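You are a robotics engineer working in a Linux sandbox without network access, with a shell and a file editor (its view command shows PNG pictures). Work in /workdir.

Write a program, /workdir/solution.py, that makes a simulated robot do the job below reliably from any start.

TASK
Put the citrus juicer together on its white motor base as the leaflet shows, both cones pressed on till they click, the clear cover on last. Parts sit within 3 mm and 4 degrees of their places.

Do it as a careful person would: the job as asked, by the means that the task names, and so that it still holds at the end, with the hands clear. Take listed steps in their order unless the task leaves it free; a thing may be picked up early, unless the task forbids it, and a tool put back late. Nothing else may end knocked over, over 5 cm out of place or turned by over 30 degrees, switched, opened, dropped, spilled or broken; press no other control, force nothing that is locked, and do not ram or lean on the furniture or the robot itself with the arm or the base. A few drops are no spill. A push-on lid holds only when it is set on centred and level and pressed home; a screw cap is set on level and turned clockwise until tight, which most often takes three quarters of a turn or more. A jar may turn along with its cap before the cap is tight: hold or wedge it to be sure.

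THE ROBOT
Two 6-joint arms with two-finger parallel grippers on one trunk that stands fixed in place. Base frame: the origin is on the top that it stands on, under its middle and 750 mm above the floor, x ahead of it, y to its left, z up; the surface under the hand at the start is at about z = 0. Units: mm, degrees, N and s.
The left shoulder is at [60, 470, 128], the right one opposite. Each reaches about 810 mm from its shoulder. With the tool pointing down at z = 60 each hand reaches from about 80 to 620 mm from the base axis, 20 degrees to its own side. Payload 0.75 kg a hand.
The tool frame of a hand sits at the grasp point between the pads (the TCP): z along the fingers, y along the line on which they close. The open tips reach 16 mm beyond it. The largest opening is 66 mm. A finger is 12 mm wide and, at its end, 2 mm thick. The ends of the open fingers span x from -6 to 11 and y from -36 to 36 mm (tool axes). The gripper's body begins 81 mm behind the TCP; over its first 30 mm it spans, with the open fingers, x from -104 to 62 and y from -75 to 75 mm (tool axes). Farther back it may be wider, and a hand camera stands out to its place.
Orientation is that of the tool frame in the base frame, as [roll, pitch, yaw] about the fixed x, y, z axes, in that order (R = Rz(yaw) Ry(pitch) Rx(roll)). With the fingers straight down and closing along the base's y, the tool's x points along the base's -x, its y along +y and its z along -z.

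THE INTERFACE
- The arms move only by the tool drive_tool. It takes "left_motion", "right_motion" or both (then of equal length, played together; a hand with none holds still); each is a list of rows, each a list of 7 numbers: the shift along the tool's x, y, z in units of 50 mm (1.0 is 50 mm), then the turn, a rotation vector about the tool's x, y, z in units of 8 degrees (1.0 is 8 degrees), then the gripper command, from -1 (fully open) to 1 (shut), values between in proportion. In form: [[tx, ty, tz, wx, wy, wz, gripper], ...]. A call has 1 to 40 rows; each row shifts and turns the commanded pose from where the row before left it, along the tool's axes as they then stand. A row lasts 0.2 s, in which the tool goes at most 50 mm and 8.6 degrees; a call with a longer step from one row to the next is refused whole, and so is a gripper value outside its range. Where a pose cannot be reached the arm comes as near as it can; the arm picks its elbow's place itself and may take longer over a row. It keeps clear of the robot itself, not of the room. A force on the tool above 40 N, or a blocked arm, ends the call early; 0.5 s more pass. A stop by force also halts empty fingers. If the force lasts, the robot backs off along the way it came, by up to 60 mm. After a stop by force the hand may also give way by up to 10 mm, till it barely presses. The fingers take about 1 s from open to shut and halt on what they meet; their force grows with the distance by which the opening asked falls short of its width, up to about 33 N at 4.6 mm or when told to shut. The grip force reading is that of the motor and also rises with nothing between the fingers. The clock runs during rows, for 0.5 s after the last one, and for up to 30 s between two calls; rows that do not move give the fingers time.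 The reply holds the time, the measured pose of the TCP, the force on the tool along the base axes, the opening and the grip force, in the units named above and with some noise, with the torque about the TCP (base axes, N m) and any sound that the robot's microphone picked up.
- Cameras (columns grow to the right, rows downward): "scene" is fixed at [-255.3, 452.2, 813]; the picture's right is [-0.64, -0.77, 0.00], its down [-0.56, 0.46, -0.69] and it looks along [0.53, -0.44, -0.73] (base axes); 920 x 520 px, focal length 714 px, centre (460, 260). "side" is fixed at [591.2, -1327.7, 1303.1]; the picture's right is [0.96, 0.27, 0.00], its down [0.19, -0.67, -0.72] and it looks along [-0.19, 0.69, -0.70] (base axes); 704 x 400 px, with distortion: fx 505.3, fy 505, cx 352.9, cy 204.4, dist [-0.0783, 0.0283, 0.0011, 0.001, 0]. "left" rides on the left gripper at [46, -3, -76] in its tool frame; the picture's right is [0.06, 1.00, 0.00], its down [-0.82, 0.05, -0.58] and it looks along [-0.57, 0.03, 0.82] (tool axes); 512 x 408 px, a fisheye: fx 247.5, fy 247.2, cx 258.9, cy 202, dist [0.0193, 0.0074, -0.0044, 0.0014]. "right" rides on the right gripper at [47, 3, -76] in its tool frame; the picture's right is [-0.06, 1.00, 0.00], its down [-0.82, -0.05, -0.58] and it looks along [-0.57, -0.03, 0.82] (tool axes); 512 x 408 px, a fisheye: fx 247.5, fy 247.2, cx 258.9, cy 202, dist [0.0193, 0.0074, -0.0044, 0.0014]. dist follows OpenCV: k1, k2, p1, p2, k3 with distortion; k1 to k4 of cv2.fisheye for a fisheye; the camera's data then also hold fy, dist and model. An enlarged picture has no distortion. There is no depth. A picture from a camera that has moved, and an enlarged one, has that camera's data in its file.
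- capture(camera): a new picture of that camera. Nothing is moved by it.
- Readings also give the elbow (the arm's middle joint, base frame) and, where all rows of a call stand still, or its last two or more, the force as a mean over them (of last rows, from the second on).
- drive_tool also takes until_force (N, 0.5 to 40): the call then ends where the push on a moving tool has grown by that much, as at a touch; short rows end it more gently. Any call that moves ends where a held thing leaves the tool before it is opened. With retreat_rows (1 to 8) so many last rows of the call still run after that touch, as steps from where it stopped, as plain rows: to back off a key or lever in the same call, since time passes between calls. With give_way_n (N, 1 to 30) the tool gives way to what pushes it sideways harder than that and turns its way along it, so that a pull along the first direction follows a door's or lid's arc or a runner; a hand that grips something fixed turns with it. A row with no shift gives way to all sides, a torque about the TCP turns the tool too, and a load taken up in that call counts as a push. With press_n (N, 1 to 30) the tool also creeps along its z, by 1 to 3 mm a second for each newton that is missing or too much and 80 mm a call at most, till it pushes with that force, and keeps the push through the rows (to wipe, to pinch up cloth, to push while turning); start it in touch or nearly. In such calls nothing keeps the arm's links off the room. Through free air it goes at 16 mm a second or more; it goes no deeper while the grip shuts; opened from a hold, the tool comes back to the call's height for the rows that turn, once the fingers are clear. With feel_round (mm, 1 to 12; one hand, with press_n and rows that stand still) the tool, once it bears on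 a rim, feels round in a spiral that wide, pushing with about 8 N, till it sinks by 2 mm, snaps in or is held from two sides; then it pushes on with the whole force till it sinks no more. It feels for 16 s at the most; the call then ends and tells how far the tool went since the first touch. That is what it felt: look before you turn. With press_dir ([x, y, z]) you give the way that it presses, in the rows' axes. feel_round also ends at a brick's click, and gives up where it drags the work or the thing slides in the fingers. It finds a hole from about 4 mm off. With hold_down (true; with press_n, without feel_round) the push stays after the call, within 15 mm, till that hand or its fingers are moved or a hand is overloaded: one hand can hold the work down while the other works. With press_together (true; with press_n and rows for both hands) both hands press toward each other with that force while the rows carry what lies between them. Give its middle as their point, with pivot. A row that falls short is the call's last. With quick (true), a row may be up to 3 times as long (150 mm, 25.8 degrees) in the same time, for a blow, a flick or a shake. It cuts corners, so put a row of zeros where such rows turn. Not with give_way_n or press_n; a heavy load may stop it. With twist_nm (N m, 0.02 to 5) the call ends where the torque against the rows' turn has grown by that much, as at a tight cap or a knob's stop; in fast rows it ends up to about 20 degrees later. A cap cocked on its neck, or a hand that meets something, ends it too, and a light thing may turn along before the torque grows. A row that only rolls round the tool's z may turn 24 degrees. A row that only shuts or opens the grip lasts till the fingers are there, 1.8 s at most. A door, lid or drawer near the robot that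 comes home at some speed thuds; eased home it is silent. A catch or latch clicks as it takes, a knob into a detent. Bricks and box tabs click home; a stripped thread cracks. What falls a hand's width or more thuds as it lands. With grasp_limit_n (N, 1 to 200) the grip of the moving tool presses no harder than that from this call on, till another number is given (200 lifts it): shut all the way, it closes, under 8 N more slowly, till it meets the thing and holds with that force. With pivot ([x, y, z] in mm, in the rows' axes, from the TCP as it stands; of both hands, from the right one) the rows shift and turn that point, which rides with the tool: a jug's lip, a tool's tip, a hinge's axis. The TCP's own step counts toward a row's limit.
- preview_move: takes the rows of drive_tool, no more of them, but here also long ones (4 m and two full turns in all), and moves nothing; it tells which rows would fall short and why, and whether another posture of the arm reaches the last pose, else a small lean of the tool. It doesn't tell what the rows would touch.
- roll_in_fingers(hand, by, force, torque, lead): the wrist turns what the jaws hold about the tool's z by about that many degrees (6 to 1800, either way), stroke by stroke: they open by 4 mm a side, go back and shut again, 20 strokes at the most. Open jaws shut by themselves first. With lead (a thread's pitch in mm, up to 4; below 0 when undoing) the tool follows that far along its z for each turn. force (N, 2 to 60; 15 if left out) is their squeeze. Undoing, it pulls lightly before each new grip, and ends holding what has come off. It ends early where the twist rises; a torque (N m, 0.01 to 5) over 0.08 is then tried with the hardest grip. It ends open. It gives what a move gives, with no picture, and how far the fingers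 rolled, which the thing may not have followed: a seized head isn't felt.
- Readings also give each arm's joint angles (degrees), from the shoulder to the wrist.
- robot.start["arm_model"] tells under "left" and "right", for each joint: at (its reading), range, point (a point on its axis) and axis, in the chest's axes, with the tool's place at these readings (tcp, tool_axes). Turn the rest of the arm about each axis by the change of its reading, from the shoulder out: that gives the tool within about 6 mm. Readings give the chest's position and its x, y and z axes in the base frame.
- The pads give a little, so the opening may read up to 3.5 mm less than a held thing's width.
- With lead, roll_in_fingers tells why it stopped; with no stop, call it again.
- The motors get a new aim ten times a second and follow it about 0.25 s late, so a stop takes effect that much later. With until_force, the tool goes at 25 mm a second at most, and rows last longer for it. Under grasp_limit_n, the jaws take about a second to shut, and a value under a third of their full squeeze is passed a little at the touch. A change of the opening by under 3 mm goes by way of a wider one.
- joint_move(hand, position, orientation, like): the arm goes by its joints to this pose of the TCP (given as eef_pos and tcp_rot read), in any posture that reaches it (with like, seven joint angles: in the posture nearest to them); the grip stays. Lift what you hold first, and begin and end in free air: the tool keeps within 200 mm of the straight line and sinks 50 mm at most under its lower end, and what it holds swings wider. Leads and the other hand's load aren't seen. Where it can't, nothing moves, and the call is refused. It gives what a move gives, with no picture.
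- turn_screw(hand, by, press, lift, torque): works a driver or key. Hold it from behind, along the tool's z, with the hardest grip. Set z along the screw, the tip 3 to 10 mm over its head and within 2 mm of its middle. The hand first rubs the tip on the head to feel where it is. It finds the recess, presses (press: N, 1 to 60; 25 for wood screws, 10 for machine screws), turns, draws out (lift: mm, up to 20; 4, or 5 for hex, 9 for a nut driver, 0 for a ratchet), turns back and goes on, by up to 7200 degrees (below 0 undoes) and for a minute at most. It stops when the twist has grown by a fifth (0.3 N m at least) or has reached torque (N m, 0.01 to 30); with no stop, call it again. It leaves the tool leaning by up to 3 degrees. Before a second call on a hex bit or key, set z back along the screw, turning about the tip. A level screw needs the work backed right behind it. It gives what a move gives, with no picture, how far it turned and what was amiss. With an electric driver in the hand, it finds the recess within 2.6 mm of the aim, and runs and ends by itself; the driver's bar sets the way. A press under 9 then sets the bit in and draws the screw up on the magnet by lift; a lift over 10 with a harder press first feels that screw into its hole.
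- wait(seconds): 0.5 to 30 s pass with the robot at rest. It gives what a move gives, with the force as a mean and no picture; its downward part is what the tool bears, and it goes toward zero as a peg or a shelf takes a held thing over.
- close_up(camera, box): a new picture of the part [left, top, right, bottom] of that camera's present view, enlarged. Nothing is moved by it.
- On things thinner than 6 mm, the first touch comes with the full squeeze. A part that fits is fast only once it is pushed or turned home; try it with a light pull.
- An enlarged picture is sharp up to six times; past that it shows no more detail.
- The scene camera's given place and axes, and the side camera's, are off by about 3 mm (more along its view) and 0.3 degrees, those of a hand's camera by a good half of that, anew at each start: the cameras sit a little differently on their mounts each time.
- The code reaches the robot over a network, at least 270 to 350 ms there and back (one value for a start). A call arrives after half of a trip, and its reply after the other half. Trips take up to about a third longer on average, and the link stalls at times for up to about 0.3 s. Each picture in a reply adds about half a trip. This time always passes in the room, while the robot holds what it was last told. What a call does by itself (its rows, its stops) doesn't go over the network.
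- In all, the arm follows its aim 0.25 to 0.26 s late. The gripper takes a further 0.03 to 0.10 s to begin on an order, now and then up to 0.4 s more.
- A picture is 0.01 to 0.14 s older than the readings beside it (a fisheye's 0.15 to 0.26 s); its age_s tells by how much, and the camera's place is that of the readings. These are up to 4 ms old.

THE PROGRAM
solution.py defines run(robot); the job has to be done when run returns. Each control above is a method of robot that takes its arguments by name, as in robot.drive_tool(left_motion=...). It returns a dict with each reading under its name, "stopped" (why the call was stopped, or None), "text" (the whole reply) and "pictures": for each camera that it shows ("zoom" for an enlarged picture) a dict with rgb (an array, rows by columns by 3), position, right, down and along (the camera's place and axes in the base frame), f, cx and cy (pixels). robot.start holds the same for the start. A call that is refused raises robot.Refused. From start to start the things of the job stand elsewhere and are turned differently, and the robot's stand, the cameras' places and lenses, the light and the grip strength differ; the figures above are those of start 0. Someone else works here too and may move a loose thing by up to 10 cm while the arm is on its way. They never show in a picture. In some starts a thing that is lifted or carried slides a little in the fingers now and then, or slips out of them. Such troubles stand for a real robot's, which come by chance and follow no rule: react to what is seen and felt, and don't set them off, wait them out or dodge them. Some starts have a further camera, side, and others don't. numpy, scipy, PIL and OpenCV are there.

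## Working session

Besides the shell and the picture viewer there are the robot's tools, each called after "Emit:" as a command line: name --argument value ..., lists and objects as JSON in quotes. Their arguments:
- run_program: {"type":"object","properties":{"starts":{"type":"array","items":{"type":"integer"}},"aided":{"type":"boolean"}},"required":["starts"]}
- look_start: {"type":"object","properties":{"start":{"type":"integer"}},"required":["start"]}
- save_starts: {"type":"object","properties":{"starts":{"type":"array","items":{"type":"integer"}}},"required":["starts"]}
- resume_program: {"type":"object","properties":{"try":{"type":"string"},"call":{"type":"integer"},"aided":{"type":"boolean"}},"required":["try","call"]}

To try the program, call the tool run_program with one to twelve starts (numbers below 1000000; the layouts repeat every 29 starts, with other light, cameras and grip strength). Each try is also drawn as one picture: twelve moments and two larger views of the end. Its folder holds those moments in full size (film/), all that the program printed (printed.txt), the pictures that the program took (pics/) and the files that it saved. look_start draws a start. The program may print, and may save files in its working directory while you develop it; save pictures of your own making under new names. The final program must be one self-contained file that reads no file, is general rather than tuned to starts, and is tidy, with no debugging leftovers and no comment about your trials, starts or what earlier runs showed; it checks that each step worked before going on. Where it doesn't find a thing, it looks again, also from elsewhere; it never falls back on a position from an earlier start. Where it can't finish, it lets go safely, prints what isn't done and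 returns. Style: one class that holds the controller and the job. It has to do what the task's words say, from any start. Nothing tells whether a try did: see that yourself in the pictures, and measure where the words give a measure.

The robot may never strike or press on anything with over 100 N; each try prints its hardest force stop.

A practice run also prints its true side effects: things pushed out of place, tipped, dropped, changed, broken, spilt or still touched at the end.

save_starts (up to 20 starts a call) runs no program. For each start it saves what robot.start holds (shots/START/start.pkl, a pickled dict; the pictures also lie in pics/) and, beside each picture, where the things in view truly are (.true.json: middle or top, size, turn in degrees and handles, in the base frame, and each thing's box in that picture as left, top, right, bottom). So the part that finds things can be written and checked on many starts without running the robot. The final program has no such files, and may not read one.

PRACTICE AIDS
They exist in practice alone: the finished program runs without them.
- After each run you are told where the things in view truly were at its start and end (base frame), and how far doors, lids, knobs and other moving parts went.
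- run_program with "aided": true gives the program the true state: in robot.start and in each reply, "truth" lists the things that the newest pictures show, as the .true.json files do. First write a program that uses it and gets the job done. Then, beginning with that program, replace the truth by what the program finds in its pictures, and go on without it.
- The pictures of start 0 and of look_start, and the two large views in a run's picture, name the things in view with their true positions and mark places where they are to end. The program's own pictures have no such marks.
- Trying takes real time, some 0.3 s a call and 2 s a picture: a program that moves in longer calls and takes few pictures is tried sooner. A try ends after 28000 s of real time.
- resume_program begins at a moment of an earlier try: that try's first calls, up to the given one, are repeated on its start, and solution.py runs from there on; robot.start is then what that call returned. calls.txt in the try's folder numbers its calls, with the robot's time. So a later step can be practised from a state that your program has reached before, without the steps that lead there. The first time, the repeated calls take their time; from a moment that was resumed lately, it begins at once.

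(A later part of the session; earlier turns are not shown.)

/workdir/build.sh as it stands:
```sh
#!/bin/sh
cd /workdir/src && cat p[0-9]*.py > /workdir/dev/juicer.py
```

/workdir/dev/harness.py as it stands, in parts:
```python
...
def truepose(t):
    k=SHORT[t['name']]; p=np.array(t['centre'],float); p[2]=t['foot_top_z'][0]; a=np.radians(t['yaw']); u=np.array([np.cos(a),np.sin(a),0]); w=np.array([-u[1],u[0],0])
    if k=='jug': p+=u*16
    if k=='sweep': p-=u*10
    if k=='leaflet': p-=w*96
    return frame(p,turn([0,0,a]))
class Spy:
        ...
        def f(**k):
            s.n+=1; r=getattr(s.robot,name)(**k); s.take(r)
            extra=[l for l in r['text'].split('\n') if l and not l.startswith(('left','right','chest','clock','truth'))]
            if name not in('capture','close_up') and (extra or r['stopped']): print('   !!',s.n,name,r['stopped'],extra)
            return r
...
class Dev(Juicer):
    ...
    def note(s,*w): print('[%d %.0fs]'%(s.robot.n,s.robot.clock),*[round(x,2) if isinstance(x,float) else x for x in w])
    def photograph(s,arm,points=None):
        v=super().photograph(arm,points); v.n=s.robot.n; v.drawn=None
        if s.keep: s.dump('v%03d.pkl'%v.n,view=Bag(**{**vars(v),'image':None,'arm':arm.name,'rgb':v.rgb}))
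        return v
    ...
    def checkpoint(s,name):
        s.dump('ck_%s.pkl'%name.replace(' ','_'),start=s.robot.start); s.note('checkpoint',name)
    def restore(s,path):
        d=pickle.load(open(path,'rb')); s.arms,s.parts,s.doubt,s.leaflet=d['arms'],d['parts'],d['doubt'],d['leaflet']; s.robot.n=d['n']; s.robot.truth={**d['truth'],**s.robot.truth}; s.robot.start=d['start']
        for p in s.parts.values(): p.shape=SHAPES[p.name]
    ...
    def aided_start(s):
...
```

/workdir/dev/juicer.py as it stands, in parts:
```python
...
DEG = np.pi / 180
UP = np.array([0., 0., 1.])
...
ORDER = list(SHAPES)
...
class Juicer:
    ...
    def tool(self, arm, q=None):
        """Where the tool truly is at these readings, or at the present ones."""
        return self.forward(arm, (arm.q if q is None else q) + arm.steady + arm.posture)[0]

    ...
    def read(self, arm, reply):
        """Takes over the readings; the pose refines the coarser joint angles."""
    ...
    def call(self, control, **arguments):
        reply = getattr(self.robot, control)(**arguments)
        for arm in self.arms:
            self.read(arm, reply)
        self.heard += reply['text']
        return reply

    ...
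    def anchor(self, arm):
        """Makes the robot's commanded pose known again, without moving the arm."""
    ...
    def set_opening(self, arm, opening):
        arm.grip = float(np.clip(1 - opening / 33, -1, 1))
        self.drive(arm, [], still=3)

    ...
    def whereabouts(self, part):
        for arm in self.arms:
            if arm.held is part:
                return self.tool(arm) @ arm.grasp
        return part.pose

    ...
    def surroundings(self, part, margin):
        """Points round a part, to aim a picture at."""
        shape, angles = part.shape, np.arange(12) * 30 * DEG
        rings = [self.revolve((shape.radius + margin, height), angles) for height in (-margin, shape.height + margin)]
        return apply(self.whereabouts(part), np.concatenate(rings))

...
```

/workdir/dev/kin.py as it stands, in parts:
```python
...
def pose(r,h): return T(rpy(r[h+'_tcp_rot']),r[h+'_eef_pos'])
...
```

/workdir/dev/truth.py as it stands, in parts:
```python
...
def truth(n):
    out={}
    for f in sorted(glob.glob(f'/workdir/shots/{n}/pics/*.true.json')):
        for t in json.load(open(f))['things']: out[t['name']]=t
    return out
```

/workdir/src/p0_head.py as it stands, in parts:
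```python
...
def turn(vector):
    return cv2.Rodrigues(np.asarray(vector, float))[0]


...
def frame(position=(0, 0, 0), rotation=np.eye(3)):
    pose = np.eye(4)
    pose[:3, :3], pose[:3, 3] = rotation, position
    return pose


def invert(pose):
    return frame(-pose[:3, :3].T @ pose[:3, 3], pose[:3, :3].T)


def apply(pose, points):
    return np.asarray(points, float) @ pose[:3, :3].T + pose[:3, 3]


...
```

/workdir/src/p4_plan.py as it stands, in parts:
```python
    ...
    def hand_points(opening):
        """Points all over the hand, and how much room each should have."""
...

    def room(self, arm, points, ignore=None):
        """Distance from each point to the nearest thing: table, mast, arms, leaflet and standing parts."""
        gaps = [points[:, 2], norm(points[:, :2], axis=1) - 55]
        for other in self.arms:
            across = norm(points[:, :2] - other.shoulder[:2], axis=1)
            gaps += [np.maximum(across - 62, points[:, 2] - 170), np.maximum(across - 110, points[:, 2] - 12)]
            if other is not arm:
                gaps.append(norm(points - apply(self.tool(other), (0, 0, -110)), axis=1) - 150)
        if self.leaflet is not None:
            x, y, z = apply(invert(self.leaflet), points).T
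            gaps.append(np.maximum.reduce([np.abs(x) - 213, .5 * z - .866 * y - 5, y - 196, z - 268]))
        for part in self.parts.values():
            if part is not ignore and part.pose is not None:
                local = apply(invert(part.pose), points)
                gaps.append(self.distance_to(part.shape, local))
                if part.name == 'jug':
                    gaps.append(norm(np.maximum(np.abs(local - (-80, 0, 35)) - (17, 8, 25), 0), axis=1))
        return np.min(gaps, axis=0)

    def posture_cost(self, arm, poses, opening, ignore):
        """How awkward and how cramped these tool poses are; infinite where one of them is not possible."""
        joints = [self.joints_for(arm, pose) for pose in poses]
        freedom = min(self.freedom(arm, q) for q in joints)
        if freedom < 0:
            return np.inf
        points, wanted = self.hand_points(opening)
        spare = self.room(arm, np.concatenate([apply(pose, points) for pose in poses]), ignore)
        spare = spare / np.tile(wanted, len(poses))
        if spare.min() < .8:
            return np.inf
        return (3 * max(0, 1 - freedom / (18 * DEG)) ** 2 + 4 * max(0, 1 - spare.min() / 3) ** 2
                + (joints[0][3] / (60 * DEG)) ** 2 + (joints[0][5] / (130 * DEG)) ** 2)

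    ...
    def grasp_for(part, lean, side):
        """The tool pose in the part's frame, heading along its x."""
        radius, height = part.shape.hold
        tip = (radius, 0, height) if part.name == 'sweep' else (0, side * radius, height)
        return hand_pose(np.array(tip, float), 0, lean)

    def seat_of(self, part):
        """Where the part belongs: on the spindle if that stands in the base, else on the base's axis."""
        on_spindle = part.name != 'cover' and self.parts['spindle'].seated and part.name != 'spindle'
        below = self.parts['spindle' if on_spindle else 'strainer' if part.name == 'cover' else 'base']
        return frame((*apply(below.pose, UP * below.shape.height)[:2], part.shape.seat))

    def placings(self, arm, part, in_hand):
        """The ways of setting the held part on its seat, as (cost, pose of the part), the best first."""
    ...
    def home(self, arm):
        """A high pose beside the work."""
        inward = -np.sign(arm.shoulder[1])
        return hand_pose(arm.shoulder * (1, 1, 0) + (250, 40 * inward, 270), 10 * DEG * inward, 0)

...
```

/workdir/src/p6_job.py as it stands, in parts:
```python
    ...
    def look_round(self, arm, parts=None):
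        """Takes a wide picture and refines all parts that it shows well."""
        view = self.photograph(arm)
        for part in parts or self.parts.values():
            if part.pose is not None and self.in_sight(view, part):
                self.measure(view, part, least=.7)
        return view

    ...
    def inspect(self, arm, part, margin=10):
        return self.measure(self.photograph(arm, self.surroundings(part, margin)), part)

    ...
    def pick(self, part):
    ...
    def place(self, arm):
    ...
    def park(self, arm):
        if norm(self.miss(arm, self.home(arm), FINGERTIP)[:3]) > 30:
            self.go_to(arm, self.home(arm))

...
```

```bash
cd /workdir
cat > solution.py <<'E'
import sys; sys.path.insert(0,'/workdir/dev')
from harness import *
class T(Dev):
    def release(s,arm):
        part=arm.held
        s.note('before release',s.whereabouts(part)[:3,3],s.robot.truth[part.name]['centre'],s.robot.truth[part.name]['foot_top_z'],s.robot.truth[part.name]['tilt'])
        if 'cone' in part.name:
            for n in(5,10,16,24):
                d=s.tool(arm)[:3,:3].T@-UP
                r=s.call('drive_tool',**{arm.name+'_motion':[[0]*6+[arm.grip]]*8},press_n=n,press_dir=d.tolist())
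                s.photograph(arm,s.surroundings(part,10))
                t=s.robot.truth[part.name]
                s.note('press',n,s.whereabouts(part)[:3,3],t['centre'],t['foot_top_z'],t['tilt'],arm.force,arm.opening)
                if 'click' in r['text']: print(r['text']); break
            s.anchor(arm)
        super().release(arm)
def run(robot):
    s=T(robot); s.aided_start(); s.verbose=2
    for n in ORDER[1:]:
        s.checkpoint(n); part=s.parts[n]
        arm=s.pick(part); s.place(arm); s.set_opening(arm,66); s.look_round(arm); s.inspect(arm,part); part.seated=True
        t=s.robot.truth[n]; s.note('DONE',n,truepose(t)[:3,3],t['tilt'],'base',truepose(s.robot.truth['base'])[:3,3])
    s.park(arm)
E
```

```text
(no output)
```

Emit:
run_program --starts '[0,5]' --aided true

```text
start 0: the program crashed; ended at 266 s after 173 calls; force stops 0; side effects: none; picture: runs/016_start0/film.png
truly, at the start (base frame, mm): juicer motor base middle [212.0, -51.0, 29.0], turned -91.0 degrees; drive spindle middle [356.0, -89.0, 48.0], turned 125.0 degrees; juicer jug middle [172.0, 145.0, 30.0], turned 172.0 degrees; pulp strainer middle [152.0, -261.0, 11.0], turned 89.0 degrees; pulp sweep middle [441.0, 241.0, 8.0], turned -65.0 degrees; juicer cover middle [413.0, -415.0, 40.0], turned 104.0 degrees; small juicing cone middle [285.0, -167.0, 17.0], turned -94.0 degrees; large juicing cone middle [342.0, 26.0, 24.0], turned 93.0 degrees; leaflet middle [512.0, -50.0, 133.0], turned -92.0 degrees; pepper mill knob middle [298.0, 390.0, 9.0], turned 90.0 degrees; mill spring middle [218.0, 370.0, 8.0], turned 90.0 degrees; pepper mill foot middle [213.0, 443.0, 10.0], turned 90.0 degrees; pepper grinder ring middle [313.0, 465.0,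 7.0], turned 90.0 degrees; pepper mill body middle [233.0, 530.0, 44.0], turned 90.0 degrees; pepper mill head middle [333.0, 553.0, 17.0], turned -90.0 degrees
truly, at the end (base frame, mm): juicer motor base middle [212.0, -51.0, 29.0], turned -91.0 degrees; drive spindle middle [212.0, -52.0, 86.0], turned 149.0 degrees; juicer jug middle [227.0, -54.0, 82.0], turned 166.0 degrees; pulp strainer middle [211.0, -50.0, 111.0], turned 59.0 degrees; pulp sweep middle [441.0, 241.0, 8.0], turned -65.0 degrees; juicer cover middle [413.0, -415.0, 40.0], turned 104.0 degrees; small juicing cone middle [285.0, -167.0, 17.0], turned -94.0 degrees; large juicing cone middle [342.0, 26.0, 24.0], turned 93.0 degrees; leaflet middle [512.0, -50.0, 133.0], turned -92.0 degrees; pepper mill body middle [233.0, 530.0, 44.0], turned 90.0 degrees; pepper grinder ring middle [313.0, 465.0, 7.0], turned 90.0 degrees; pepper mill knob middle [298.0, 390.0, 9.0], turned 90.0 degrees; pepper mill head middle [333.0, 553.0, 17.0], turned -90.0 degrees; mill spring middle [218.0, 370.0, 8.0], turned 90.0 degrees; pepper grinder shaft middle [348.0, 645.0, 69.0], turned -90.0 degrees; salt grinder shaft middle [348.0, 705.0, 69.0], turned -90.0 degrees
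.1 -0.1  0. ] way [-0.   1.   0.3 -1.  -0.  -0. ] bias [ 1 -2 -1 -1  2  2] F [-0.2 -1.6  1.5]
[168 257s]     nudge [ 0.5 -0.5 -0.8] -> [ 0.4 -0.3 -0.3  0.1  0.   0. ] way [-0.   1.   0.3 -1.  -0.  -0. ] bias [ 0 -2 -1 -1  2  1] F [-1.4 -0.5  3.5]
[168 257s] left 0.32
[168 257s] before release [209.6 -50.1  99.8] [211.0, -50.0, 111.0] [100.0, 122.0] 0
[172 262s]   r measure base share 0.67 n 32 surp 0.2 NO shift [-0.   0.1  0.  -0.   0.  -0. ] err [-1.3  0.2  0. ] tilt 0.0/0
[172 262s]   r measure spindle share 0.94 n 32 surp 0.7 OK shift [-0.3 -0.2  0.1  0.1 -0.1  0.1] err [-1.7  1.5 -0.1] tilt 0.2/0
[172 262s]   r measure jug share 0.00 n 0 surp 0.0 NO shift [0. 0. 0. 0. 0. 0.] err [-1.   0.4  0.1] tilt 0.3/0
[172 262s]   r measure strainer share 0.87 n 265 surp 0.7 OK shift [-0.2  1.   0.5 -0.1  0.   0. ] err [-1.5  0.6 -0.1] tilt 0.1/0
[172 262s]   r measure sweep share 0.86 n 65 surp 0.6 OK shift [-1.   0.2 -0.3 -0.   0.   0.1] err [ 0.6  1.  -0. ] tilt 0.0/0
[172 262s]   r measure small cone share 0.81 n 30 surp 0.4 OK shift [-2.   0.3 -0.  -0.   0.  -0. ] err [-1.9  0.3 -0. ] tilt 0.0/0
[172 262s]   r measure large cone share 0.92 n 35 surp 0.3 OK shift [ 0.   0.2 -0.1  0.   0.  -0. ] err [-0.8 -0.3 -0. ] tilt 0.0/0
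[173 262s]   r measure strainer share 0.90 n 236 surp 0.9 OK shift [ 0.1  0.3  0.   0.  -0.2 -0. ] err [-1.3  0.8 -0.1] tilt 0.1/0
[173 262s] DONE strainer [211. -50. 100.] 0 base [212. -51.   0.]
[173 262s] checkpoint sweep
Traceback (most recent call last):
  File "solution.py", line 21, in run
    arm=s.pick(part); s.place(arm); s.set_opening(arm,66); s.look_round(arm); s.inspect(arm,part); part.seated=True
  File "/workdir/dev/juicer.py", line 869, in pick
    shape, plan = part.shape, self.plan(part)
                              ~~~~~~~~~^^^^^^
  File "/workdir/dev/harness.py", line 73, in plan
    t=time.time(); p=super().plan(part,*a,**k); s.note('plan',part.name,p.arm.name,'lean %.0f cost %.1f'%(p.lean/DEG,p.cost),'q',s.joints_for(p.arm,part.pose@p.grasp)/DEG,'%.1fs'%(time.time()-t)); return p
                     ~~~~~~~~~~~~^^^^^^^^^^^^^
  File "/workdir/dev/juicer.py", line 801, in plan
    raise self.Trouble(f'no hand can bring the {part.name} to its place')
RuntimeError: no hand can bring the sweep to its place

start 5: the program crashed; ended at 308 s after 197 calls; force stops 0; side effects: none; picture: runs/016_start5/film.png
truly, at the start (base frame, mm): juicer motor base middle [199.0, -58.0, 29.0], turned -88.0 degrees; drive spindle middle [305.0, -62.0, 48.0], turned 78.0 degrees; juicer jug middle [240.0, 108.0, 30.0], turned 175.0 degrees; pulp strainer middle [232.0, -216.0, 11.0], turned 88.0 degrees; pulp sweep middle [146.0, 277.0, 8.0], turned 106.0 degrees; juicer cover middle [335.0, -416.0, 40.0], turned 110.0 degrees; small juicing cone middle [367.0, -64.0, 17.0], turned -71.0 degrees; large juicing cone middle [366.0, 21.0, 24.0], turned 76.0 degrees; leaflet middle [553.0, 10.0, 133.0], turned -101.0 degrees; pepper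 mill knob middle [298.0, 390.0, 9.0], turned 90.0 degrees; mill spring middle [218.0, 370.0, 8.0], turned 90.0 degrees; pepper grinder ring middle [313.0, 465.0, 7.0], turned 90.0 degrees; pepper mill foot middle [213.0, 443.0, 10.0], turned 90.0 degrees; pepper mill body middle [233.0, 530.0, 44.0], turned 90.0 degrees; pepper mill head middle [333.0, 553.0, 17.0], turned -90.0 degrees
truly, at the end (base frame, mm): juicer motor base middle [199.0, -58.0, 29.0], turned -88.0 degrees; drive spindle middle [199.0, -57.0, 86.0], turned 90.0 degrees; juicer jug middle [215.0, -56.0, 82.0], turned -178.0 degrees; pulp strainer middle [199.0, -56.0, 111.0], turned 105.0 degrees; pulp sweep middle [146.0, 277.0, 8.0], turned 106.0 degrees; juicer cover middle [335.0, -416.0, 40.0], turned 110.0 degrees; small juicing cone middle [367.0, -64.0, 17.0], turned -71.0 degrees; large juicing cone middle [366.0, 21.0, 24.0], turned 76.0 degrees; pepper mill body middle [233.0, 530.0, 44.0], turned 90.0 degrees; pepper grinder ring middle [313.0, 465.0, 7.0], turned 90.0 degrees; pepper mill knob middle [298.0, 390.0, 9.0], turned 90.0 degrees; pepper mill foot middle [213.0, 443.0, 10.0], turned 90.0 degrees; pepper mill head middle [333.0, 553.0, 17.0], turned -90.0 degrees; mill spring middle [218.0, 370.0, 8.0], turned 90.0 degrees; leaflet middle [553.0, 10.0, 133.0], turned -101.0 degrees; pepper grinder shaft middle [348.0, 645.0, 69.0], turned -90.0 degrees
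-4  2 -2  1  2] F [ 1.4  2.8 11.7]
[190 295s]     nudge [ 0.5 -0.4 -0.8] -> [ 0.5 -0.5 -0.8 -0.1  0.1 -0.2] way [ 0.   1.   0.3 -1.  -0.  -0. ] bias [ 1 -4  2 -3  1  1] F [-1.1 -0.7  7.3]
[191 297s]     nudge [ 0.5 -0.5 -0.8] -> [ 0.4 -0.4 -0.7 -0.   0.1 -0.3] way [ 0.   1.   0.3 -1.  -0.  -0. ] bias [ 1 -3  2 -3  1  1] F [-1.1 -0.6  5.5]
[192 298s]     nudge [ 0.4 -0.4 -0.7] -> [ 0.4 -0.4 -0.7 -0.   0.1 -0.3] way [ 0.   1.   0.3 -1.  -0.  -0. ] bias [ 1 -3  2 -4  1  1] F [-1.1  0.4  8.1]
[192 298s] left 0.66
[192 298s] before release [197.7 -56.6 100.2] [199.0, -56.0, 111.0] [100.0, 122.0] 0
[196 304s]   r measure base share 0.66 n 37 surp 0.3 NO shift [ 0.1  0.1  0.  -0.1 -0.  -0. ] err [-0.4  0.4 -0.1] tilt 0.0/0
[196 304s]   r measure spindle share 0.97 n 31 surp 0.4 OK shift [-0.2  0.   0.2 -0.  -0.1 -0. ] err [-0.5 -0.  -0.1] tilt 0.2/0
[196 304s]   r measure jug share 0.14 n 2 surp 0.2 NO shift [ 0.1  0.1 -0.  -0.   0.1 -0. ] err [-0.1 -0.2 -0.1] tilt 0.3/0
[196 304s]   r measure strainer share 0.92 n 283 surp 0.8 OK shift [ 0.6  1.1  0.2  0.  -0.1 -0. ] err [-0.8  0.2 -0.3] tilt 0.1/0
[196 304s]   r measure large cone share 0.89 n 32 surp 0.6 OK shift [-0.  -0.9 -0.4 -0.   0.  -0.1] err [-0.7 -0.1 -0. ] tilt 0.0/0
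[197 304s]   r measure strainer share 0.90 n 241 surp 0.6 OK shift [-0.   0.   0.3  0.  -0.2  0. ] err [-0.8  0.2 -0.2] tilt 0.2/0
[197 304s] DONE strainer [199. -56. 100.] 0 base [199. -58.   0.]
[197 304s] checkpoint sweep
Traceback (most recent call last):
  File "solution.py", line 21, in run
    arm=s.pick(part); s.place(arm); s.set_opening(arm,66); s.look_round(arm); s.inspect(arm,part); part.seated=True
  File "/workdir/dev/juicer.py", line 869, in pick
    shape, plan = part.shape, self.plan(part)
                              ~~~~~~~~~^^^^^^
  File "/workdir/dev/harness.py", line 73, in plan
    t=time.time(); p=super().plan(part,*a,**k); s.note('plan',part.name,p.arm.name,'lean %.0f cost %.1f'%(p.lean/DEG,p.cost),'q',s.joints_for(p.arm,part.pose@p.grasp)/DEG,'%.1fs'%(time.time()-t)); return p
                     ~~~~~~~~~~~~^^^^^^^^^^^^^
  File "/workdir/dev/juicer.py", line 801, in plan
    raise self.Trouble(f'no hand can bring the {part.name} to its place')
RuntimeError: no hand can bring the sweep to its place
```

```bash
cd /workdir; cat > dev/off.py <<'E'
import sys; sys.path.insert(0,'/workdir/dev')
from harness import *
class Fake:
    Refused=Exception
def load(path):
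    d=pickle.load(open(path,'rb')); f=Fake(); f.start=d['start']; s=Dev(f); s.restore(path); return s
E
python - <<'E'
import sys; sys.path.insert(0,'/workdir/dev')
from off import *
s=load('runs/016_start0/ck_sweep.pkl'); part=s.parts['sweep']
for arm in s.arms:
  for lean in (0,10,20):
    g=s.grasp_for(part,lean*DEG,1)
    print(arm.name,lean,s.placings(arm,part,invert(g))[0][0],[s.posture_cost(arm,[part.pose@frame(rotation=turn(y*DEG*UP))@g],20,part) for y in (0,120,240)])
arm=s.arms[0]; g=s.grasp_for(part,0,1)
pts,w=s.hand_points(11)
P=apply(s.seat_of(part)@frame(rotation=turn(-1*UP))@g,pts)
r=s.room(arm,P,part)/w
for i in np.argsort(r)[:6]: print(pts[i],P[i],r[i])
print(s.parts['strainer'].pose,s.parts['jug'].pose)
E
grep -v nudge runs/016_start0/printed.txt | sed -n '/checkpoint strainer/,$p' | cut -c1-170 | head -30
```

```text
left 0 inf [inf, np.float64(0.3895967337595151), np.float64(1.3546062831356196)]
left 10 inf [inf, np.float64(0.5739887645872971), np.float64(1.4740734723915172)]
left 20 inf [inf, np.float64(1.7704773259584383), np.float64(3.431641758439417)]
right 0 0.0028190577016145514 [inf, inf, inf]
right 10 0.0030066779500941376 [inf, inf, inf]
right 20 0.005157565925305065 [inf, inf, inf]
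[ -35.    37.5 -150. ] [282.  -93.4 273.5] -15.030051049635611
[   0.    37.5 -150. ] [263.1 -63.9 273.5] -14.382332502474267
[ -35.    0. -150.] [ 250.5 -113.7  273.5] -12.418893411776569
[   0.    0. -150.] [231.6 -84.2 273.5] -12.129790040534294
[ -35.    37.5 -111. ] [282.  -93.4 234.5] -11.979643315084063
[ -35.   75. -150.] [313.6 -73.1 273.5] -11.97245044315475
[[  0.5  -0.9  -0.  209.7]
 [  0.9   0.5   0.  -49.2]
 [  0.   -0.    1.   99.9]
 [  0.    0.    0.    1. ]] [[ -1.   -0.2  -0.  210.5]
 [  0.2  -1.    0.  -49.9]
 [ -0.    0.    1.   52.1]
 [  0.    0.    0.    1. ]]
[134 199s] checkpoint strainer
[134 199s] plan strainer right lean 0 cost 0.3 q [ 55.1  -2.9 136.4  -1.1  45.4 -36.7] 1.3s
[137 208s]   r measure strainer share 0.97 n 253 surp 1.9 OK shift [-0.7  1.  -0.7 -0.  -0.3 -0.2] err [-3.2  0.8 -0.1] tilt 0.0/0
[147 223s]   gauge strainer True share 0.94 n 280 change(tool) [-0.8 -1.9  5.1  3.9  0.2  0.6] opening 10.4 err [-1.7  0.5  4.5] tilt 4.1/4
[149 230s]   gauge strainer True share 0.86 n 254 change(tool) [ 0.  -0.1  0.4  0.3  0.1 -0. ] opening 10.4 err [-1.5 -0.2  0.2] tilt 0.5/0
[150 230s]   r measure base share 0.77 n 57 surp 0.3 OK shift [ 0.3 -0.1  0.1 -0.1 -0.  -0. ] err [-1.3  0.2  0. ] tilt 0.0/0
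[150 230s]   r measure spindle share 0.00 n 0 surp 0.0 NO shift [0. 0. 0. 0. 0. 0.] err [-1.7  1.5 -0.2] tilt 0.2/0
[150 230s]   r measure jug share 0.44 n 24 surp 1.5 NO shift [ 0.1 -0.9 -0.   0.   0.1  0.4] err [-1.   0.4  0.2] tilt 0.3/0
[168 257s] left 0.32
[168 257s] before release [209.6 -50.1  99.8] [211.0, -50.0, 111.0] [100.0, 122.0] 0
[172 262s]   r measure base share 0.67 n 32 surp 0.2 NO shift [-0.   0.1  0.  -0.   0.  -0. ] err [-1.3  0.2  0. ] tilt 0.0/0
[172 262s]   r measure spindle share 0.94 n 32 surp 0.7 OK shift [-0.3 -0.2  0.1  0.1 -0.1  0.1] err [-1.7  1.5 -0.1] tilt 0.2/0
[172 262s]   r measure jug share 0.00 n 0 surp 0.0 NO shift [0. 0. 0. 0. 0. 0.] err [-1.   0.4  0.1] tilt 0.3/0
[172 262s]   r measure strainer share 0.87 n 265 surp 0.7 OK shift [-0.2  1.   0.5 -0.1  0.   0. ] err [-1.5  0.6 -0.1] tilt 0.1/0
[172 262s]   r measure sweep share 0.86 n 65 surp 0.6 OK shift [-1.   0.2 -0.3 -0.   0.   0.1] err [ 0.6  1.  -0. ] tilt 0.0/0
[172 262s]   r measure small cone share 0.81 n 30 surp 0.4 OK shift [-2.   0.3 -0.  -0.   0.  -0. ] err [-1.9  0.3 -0. ] tilt 0.0/0
[172 262s]   r measure large cone share 0.92 n 35 surp 0.3 OK shift [ 0.   0.2 -0.1  0.   0.  -0. ] err [-0.8 -0.3 -0. ] tilt 0.0/0
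[173 262s]   r measure strainer share 0.90 n 236 surp 0.9 OK shift [ 0.1  0.3  0.   0.  -0.2 -0. ] err [-1.3  0.8 -0.1] tilt 0.1/0
[173 262s] DONE strainer [211. -50. 100.] 0 base [212. -51.   0.]
[173 262s] checkpoint sweep
Traceback (most recent call last):
  File "solution.py", line 21, in run
    arm=s.pick(part); s.place(arm); s.set_opening(arm,66); s.look_round(arm); s.inspect(arm,part); part.seated=True
  File "/workdir/dev/juicer.py", line 869, in pick
    shape, plan = part.shape, self.plan(part)
                              ~~~~~~~~~^^^^^^
```

```bash
cd /workdir; ls -l --time-style=full-iso runs/016_start*/ck_*.pkl | awk '{print $7,$9}'; python - <<'E'
p='src/p4_plan.py'; s=open(p).read()
s=s.replace('''    def room(self, arm, points, ignore=None):
        """Distance from each point to the nearest thing: table, mast, arms, leaflet and standing parts."""''','''    def room(self, arm, points, ignore=None, parked=False):
        """Distance from each point to the nearest thing: table, mast, arms, leaflet and standing parts."""''')
s=s.replace('''                gaps.append(norm(points - apply(self.tool(other), (0, 0, -110)), axis=1) - 150)''','''                hand = self.home(other) if parked else self.tool(other)
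                gaps.append(norm(points - apply(hand, (0, 0, -110)), axis=1) - 150)''')
s=s.replace("for pose in poses]), ignore)\n        spare = spare","for pose in poses]), ignore, parked=True)\n        spare = spare")
open(p,'w').write(s)
E
./build.sh; grep nudge runs/016_start0/printed.txt | sed -n '60,100p' | cut -c1-170
```

```text
17:05:55.387864011 runs/016_start0/ck_jug.pkl
17:04:37.126927329 runs/016_start0/ck_spindle.pkl
17:08:02.970874780 runs/016_start0/ck_strainer.pkl
17:09:48.126878404 runs/016_start0/ck_sweep.pkl
17:05:52.411547907 runs/016_start5/ck_jug.pkl
17:04:38.690004214 runs/016_start5/ck_spindle.pkl
17:08:13.729654806 runs/016_start5/ck_strainer.pkl
17:10:25.199458516 runs/016_start5/ck_sweep.pkl
[103 160s]     nudge [-1.3  0.7 -1.3] -> [ 0.5 -1.   1.3 -0.1 -0.2  0. ] way [-0.   0.7  1.   1.  -1.  -1. ] bias [ 0 -2 -3 -1  4  1] F [0.5 1.4 1.1]
[104 162s]     nudge [ 0.5 -1.  -1.3] -> [ 0.3 -0.5 -0.8 -0.1 -0.2  0. ] way [-0.   0.7  1.  -1.  -1.  -0. ] bias [ 0 -3 -2 -2  3  2] F [-0.8 -0.7 -0.6]
[105 163s]     nudge [ 0.3 -0.5 -4. ] -> [-0.4  0.2 -0.5 -0.1  0.1  0. ] way [-0.   0.7  1.  -1.  -1.  -0. ] bias [ 0 -3 -1 -1  2  1] F [-0.3 -0.2  0.9]
[106 164s]     nudge [-0.4  0.2 -4. ] -> [-0.4 -1.1 -1.  -0.2 -0.   0.1] way [-0.   1.   0.3  1.  -1.  -0. ] bias [ 0 -2 -2 -1  4  2] F [-0.1  2.   1.4]
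[107 166s]     nudge [-0.4 -1.1 -1.3] -> [ 0.3  0.3  0.5  0.3 -0.2  0.1] way [-0.   0.7  1.   0.  -0.  -0. ] bias [ 0 -3 -1 -1  2  2] F [ 0.1  0.7 -0.9]
[108 167s]     nudge [ 0.3  0.3 -4. ] -> [ 0.7  0.5  0.2 -0.1 -0.1  0. ] way [-0.   0.7  1.   1.  -1.  -0. ] bias [ 0 -3 -1 -2  2  3] F [0.3 0.6 1.1]
[109 168s]     nudge [ 0.7  0.5 -1.3] -> [-1.2 -0.8 -0.1 -0.2  0.2 -0. ] way [-0.   1.   0.3 -1.  -1.  -0. ] bias [ 0 -3 -1 -1  3  3] F [ 0.4 -1.4 -1.2]
[110 170s]     nudge [-1.2 -0.8 -1.3] -> [ 0.5 -0.5 -0.6 -0.1 -0.2 -0. ] way [-0.   0.7  1.   1.  -0.  -0. ] bias [ 0 -3  0 -2  3  3] F [-0.2  1.3  0.2]
[111 171s]     nudge [ 0.5 -0.5 -4. ] -> [ 0.4  1.4  1.1 -0.  -0.1 -0.1] way [-0.  1.  1. -1. -1. -0.] bias [ 0 -2 -3 -3  4  5] F [-0.1  1.3  0.6]
[112 172s]     nudge [ 0.4  1.4 -1.3] -> [ 0.5  1.9  2.3  0.4 -0.3 -0.1] way [-0.   1.   0.3 -0.  -1.  -0. ] bias [ 0 -3 -3 -3  2  5] F [-1.2 -3.2 -0.9]
[113 173s]     nudge [ 0.5  1.9 -1.3] -> [ 0.2  0.8  1.1  0.5 -0.3 -0. ] way [-0.   1.   0.3  1.  -1.  -1. ] bias [ 0 -4 -3 -2  0  2] F [-0.8 -2.2 -0.8]
[114 174s]     nudge [ 0.2  0.8 -1.3] -> [-1.  -1.8 -1.6 -0.2  0.   0. ] way [-0.   0.7  1.   1.  -1.  -1. ] bias [ 0 -4 -1 -1  1  1] F [1.  1.6 1.6]
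[115 176s]     nudge [-1.  -1.8 -1.3] -> [ 0.7  0.6  0.8  0.4 -0.2  0.1] way [-0.   0.7  1.   1.   1.  -0. ] bias [-1 -4 -1  0  0 -1] F [ 0.8 -0.4 -0.1]
[116 177s]     nudge [ 0.7  0.6 -1.3] -> [-1.3 -0.6 -0.4 -0.1  0.3  0.1] way [-0.   0.7  1.  -1.  -1.  -0. ] bias [-1 -5 -1  2  1 -2] F [0.9 0.8 0.5]
[117 178s]     nudge [-1.3 -0.6 -1.3] -> [ 1.6 -1.2 -1.1 -0.2 -0.3 -0. ] way [-0.   0.7  1.   1.  -1.  -0. ] bias [-1 -5  0 -2  0  1] F [-0.5  1.3  0.7]
[118 179s]     nudge [ 1.6 -1.2 -1.3] -> [-0.3  1.1  1.6 -0.   0.2  0.3] way [-0.   0.7  1.  -1.  -1.   1. ] bias [-1 -4 -2 -1  2  0] F [0.7 1.5 0.6]
[119 181s]     nudge [-0.3  1.1 -1.3] -> [ 0.4  0.4  0.8  0.  -0.1  0.5] way [-0.   1.   0.3  1.  -1.   0. ] bias [-1 -5 -2 -1  2  0] F [-0.9 -1.6 -0.1]
[120 182s]     nudge [ 0.4  0.4 -4. ] -> [-0.5 -1.5 -3.2 -0.3  0.2  0. ] way [-0.   1.   0.3  0.  -1.  -1. ] bias [-1 -3 -2 -1  4  1] F [0.  1.  1.8]
[121 183s]     nudge [-0.5 -1.5 -1.3] -> [ 0.4  1.   0.9  0.2  0.  -0. ] way [-0.   0.7  1.   0.   1.  -0. ] bias [-1 -3 -3 -1  4  1] F [0.1 1.7 0.2]
[122 184s]     nudge [ 0.4  1.  -1.3] -> [ 0.7  0.9  0.7  0.3 -0.1 -0.1] way [-0.   1.   0.3  0.  -1.  -0. ] bias [-1 -3 -3 -2  2  2] F [-0.2 -0.8 -0.1]
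[123 186s]     nudge [ 0.7  0.9 -1.3] -> [-0.3 -0.6 -1.6 -0.1  0.1 -0.1] way [-0.   0.7  1.   0.  -1.  -0. ] bias [ 0 -3 -1 -3 -1  3] F [1.  1.7 1.2]
[124 187s]     nudge [-0.3 -0.6 -4. ] -> [-1.2 -0.9 -0.2 -0.   0.2 -0.1] way [-0.   1.   0.3  0.  -0.  -0. ] bias [ 0 -3 -2 -2  3  3] F [-0.3  0.2  1.3]
[125 188s]     nudge [-1.2 -0.9 -1.3] -> [ 0.4  0.6  0.1  0.2 -0.4  0.1] way [-0.   0.7  1.   1.  -0.  -0. ] bias [ 0 -3 -2 -4  2  4] F [-0.9  0.4 -0.7]
[126 190s]     nudge [ 0.4  0.6 -4. ] -> [-0.7 -0.3  0.  -0.1  0.1 -0.4] way [-0.  1.  1.  1. -1. -1.] bias [ 0 -3 -2 -3  3  4] F [0.4 1.  0.6]
[127 191s]     nudge [-0.7 -0.3 -1.3] -> [ 0.1  0.3  0.2  0.  -0.4 -0.4] way [-0.   1.   0.3  1.   1.  -0. ] bias [ 1 -3 -2 -6  3  6] F [-1.3 -0.2  0.6]
[128 192s]     nudge [ 0.1  0.3 -4. ] -> [-0.3 -0.1  0.2  0.2 -0.2 -0.8] way [-0.  1.  1.  1. -1. -1.] bias [ 2 -4 -1 -6  0  6] F [0.8 1.5 1. ]
[129 193s]     nudge [-0.3 -0.1 -1.2] -> [-0.9 -1.  -0.4 -0.2  0.1 -1. ] way [-0.   0.7  1.   1.  -1.  -0. ] bias [ 2 -4 -1 -5  3  6] F [-0.1  1.6  5. ]
[140 214s]     nudge [ 0.1 -0.2 -8. ] -> [ 0.9  0.7  1.6  0.1 -0.  -0. ] way [ 0.  1.  1. -1. -1.  0.] bias [ 2 -4 -1 -2  6  3] F [0.4 0.6 2.3]
[141 215s]     nudge [ 0.9  0.7 -2.7] -> [ 0.7  1.6  1.3  0.9  0.  -0.5] way [ 0.   1.   0.3 -1.  -1.   0. ] bias [ 0 -6 -1  1  4  2] F [-1.6 -2.1  1.8]
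[142 216s]     nudge [ 0.7  1.6 -1.9] -> [ 0.1 -0.8 -0.1 -0.1  0.4 -0.2] way [ 0.   0.7  1.   1.  -1.   0. ] bias [ 1 -6 -1  0  4  2] F [0.2 2.  0.8]
[143 218s]     nudge [ 0.1 -0.8 -0.1] -> [ 0.6  0.3  0.1  0.1  0.2 -0.2] way [ 0.   0.7  0.3 -1.   1.   0. ] bias [ 1 -6 -1 -1  4  3] F [-0.7 -0.8  0. ]
[144 219s]     nudge [0.6 0.3 0.1] -> [ 0.   0.   0.1  0.   0.3 -0.3] way [ 0.   0.7  0.3 -1.  -1.   0. ] bias [ 1 -6 -1 -1  4  2] F [ 0.3 -0.5  0. ]
[151 234s]     nudge [ 0.6 -1.3 -1.7] -> [ 0.4 -0.3 -0.2  0.2  0.2  0.3] way [-1.   0.7  1.   1.  -1.  -1. ] bias [-1 -3  0  1  2 -1] F [0.1 0.7 0.6]
[152 236s]     nudge [ 0.4 -0.3 -5. ] -> [-0.5  0.1 -0.6  0.2  0.3  0.3] way [-0.   0.7  1.  -1.  -1.  -0. ] bias [ 0 -3  1  1  1  0] F [0.6 1.8 1.4]
[153 237s]     nudge [-0.5  0.1 -3.4] -> [ 0.4 -0.2 -0.5  0.1  0.1  0.4] way [-0.   0.7  1.   1.  -1.  -0. ] bias [ 0 -3  1  0  1  0] F [0.4 2.4 1.8]
[154 238s]     nudge [ 0.4 -0.2 -4. ] -> [-0.4  0.2  1.7  0.1  0.4  0.4] way [-0.   0.7  1.  -1.  -1.  -0. ] bias [ 0 -3  0  1  2  0] F [2.4 1.1 1.5]
[155 240s]     nudge [-0.4  0.2 -4. ] -> [ 0.7 -0.3 -0.2  0.1  0.  -0.6] way [-0.   1.   0.3  1.  -1.  -1. ] bias [ 0 -3 -1  0  3  1] F [-0.2 -0.6  0.2]
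[156 241s]     nudge [ 0.7 -0.3 -1.3] -> [-0.9  0.1  0.9  0.1  0.3 -0.6] way [-0.   0.7  1.  -1.  -1.  -0. ] bias [ 0 -3 -2  0  4  2] F [ 0.5 -0.1 -0.6]
[157 242s]     nudge [-0.9  0.1 -1.3] -> [ 0.1  0.6 -0.4  0.2 -0.  -0.4] way [-0.   0.7  1.   1.  -1.   1. ] bias [ 1 -3 -1  0  3  2] F [1.1 2.3 1.3]
[158 244s]     nudge [ 0.1  0.6 -4. ] -> [ 0.7 -0.9 -1.6 -0.1 -0.1 -0. ] way [-0.   0.7  1.   1.  -1.   1. ] bias [ 0 -3  1 -1  2  2] F [1.4 1.5 1.2]
[159 245s]     nudge [ 0.7 -0.9 -1.3] -> [-1.2  0.7  0.3  0.3  0.4 -0. ] way [-0.   0.7  1.  -1.  -1.   0. ] bias [ 0 -4  1  2  1  2] F [-1.4 -0.7  0.7]
```

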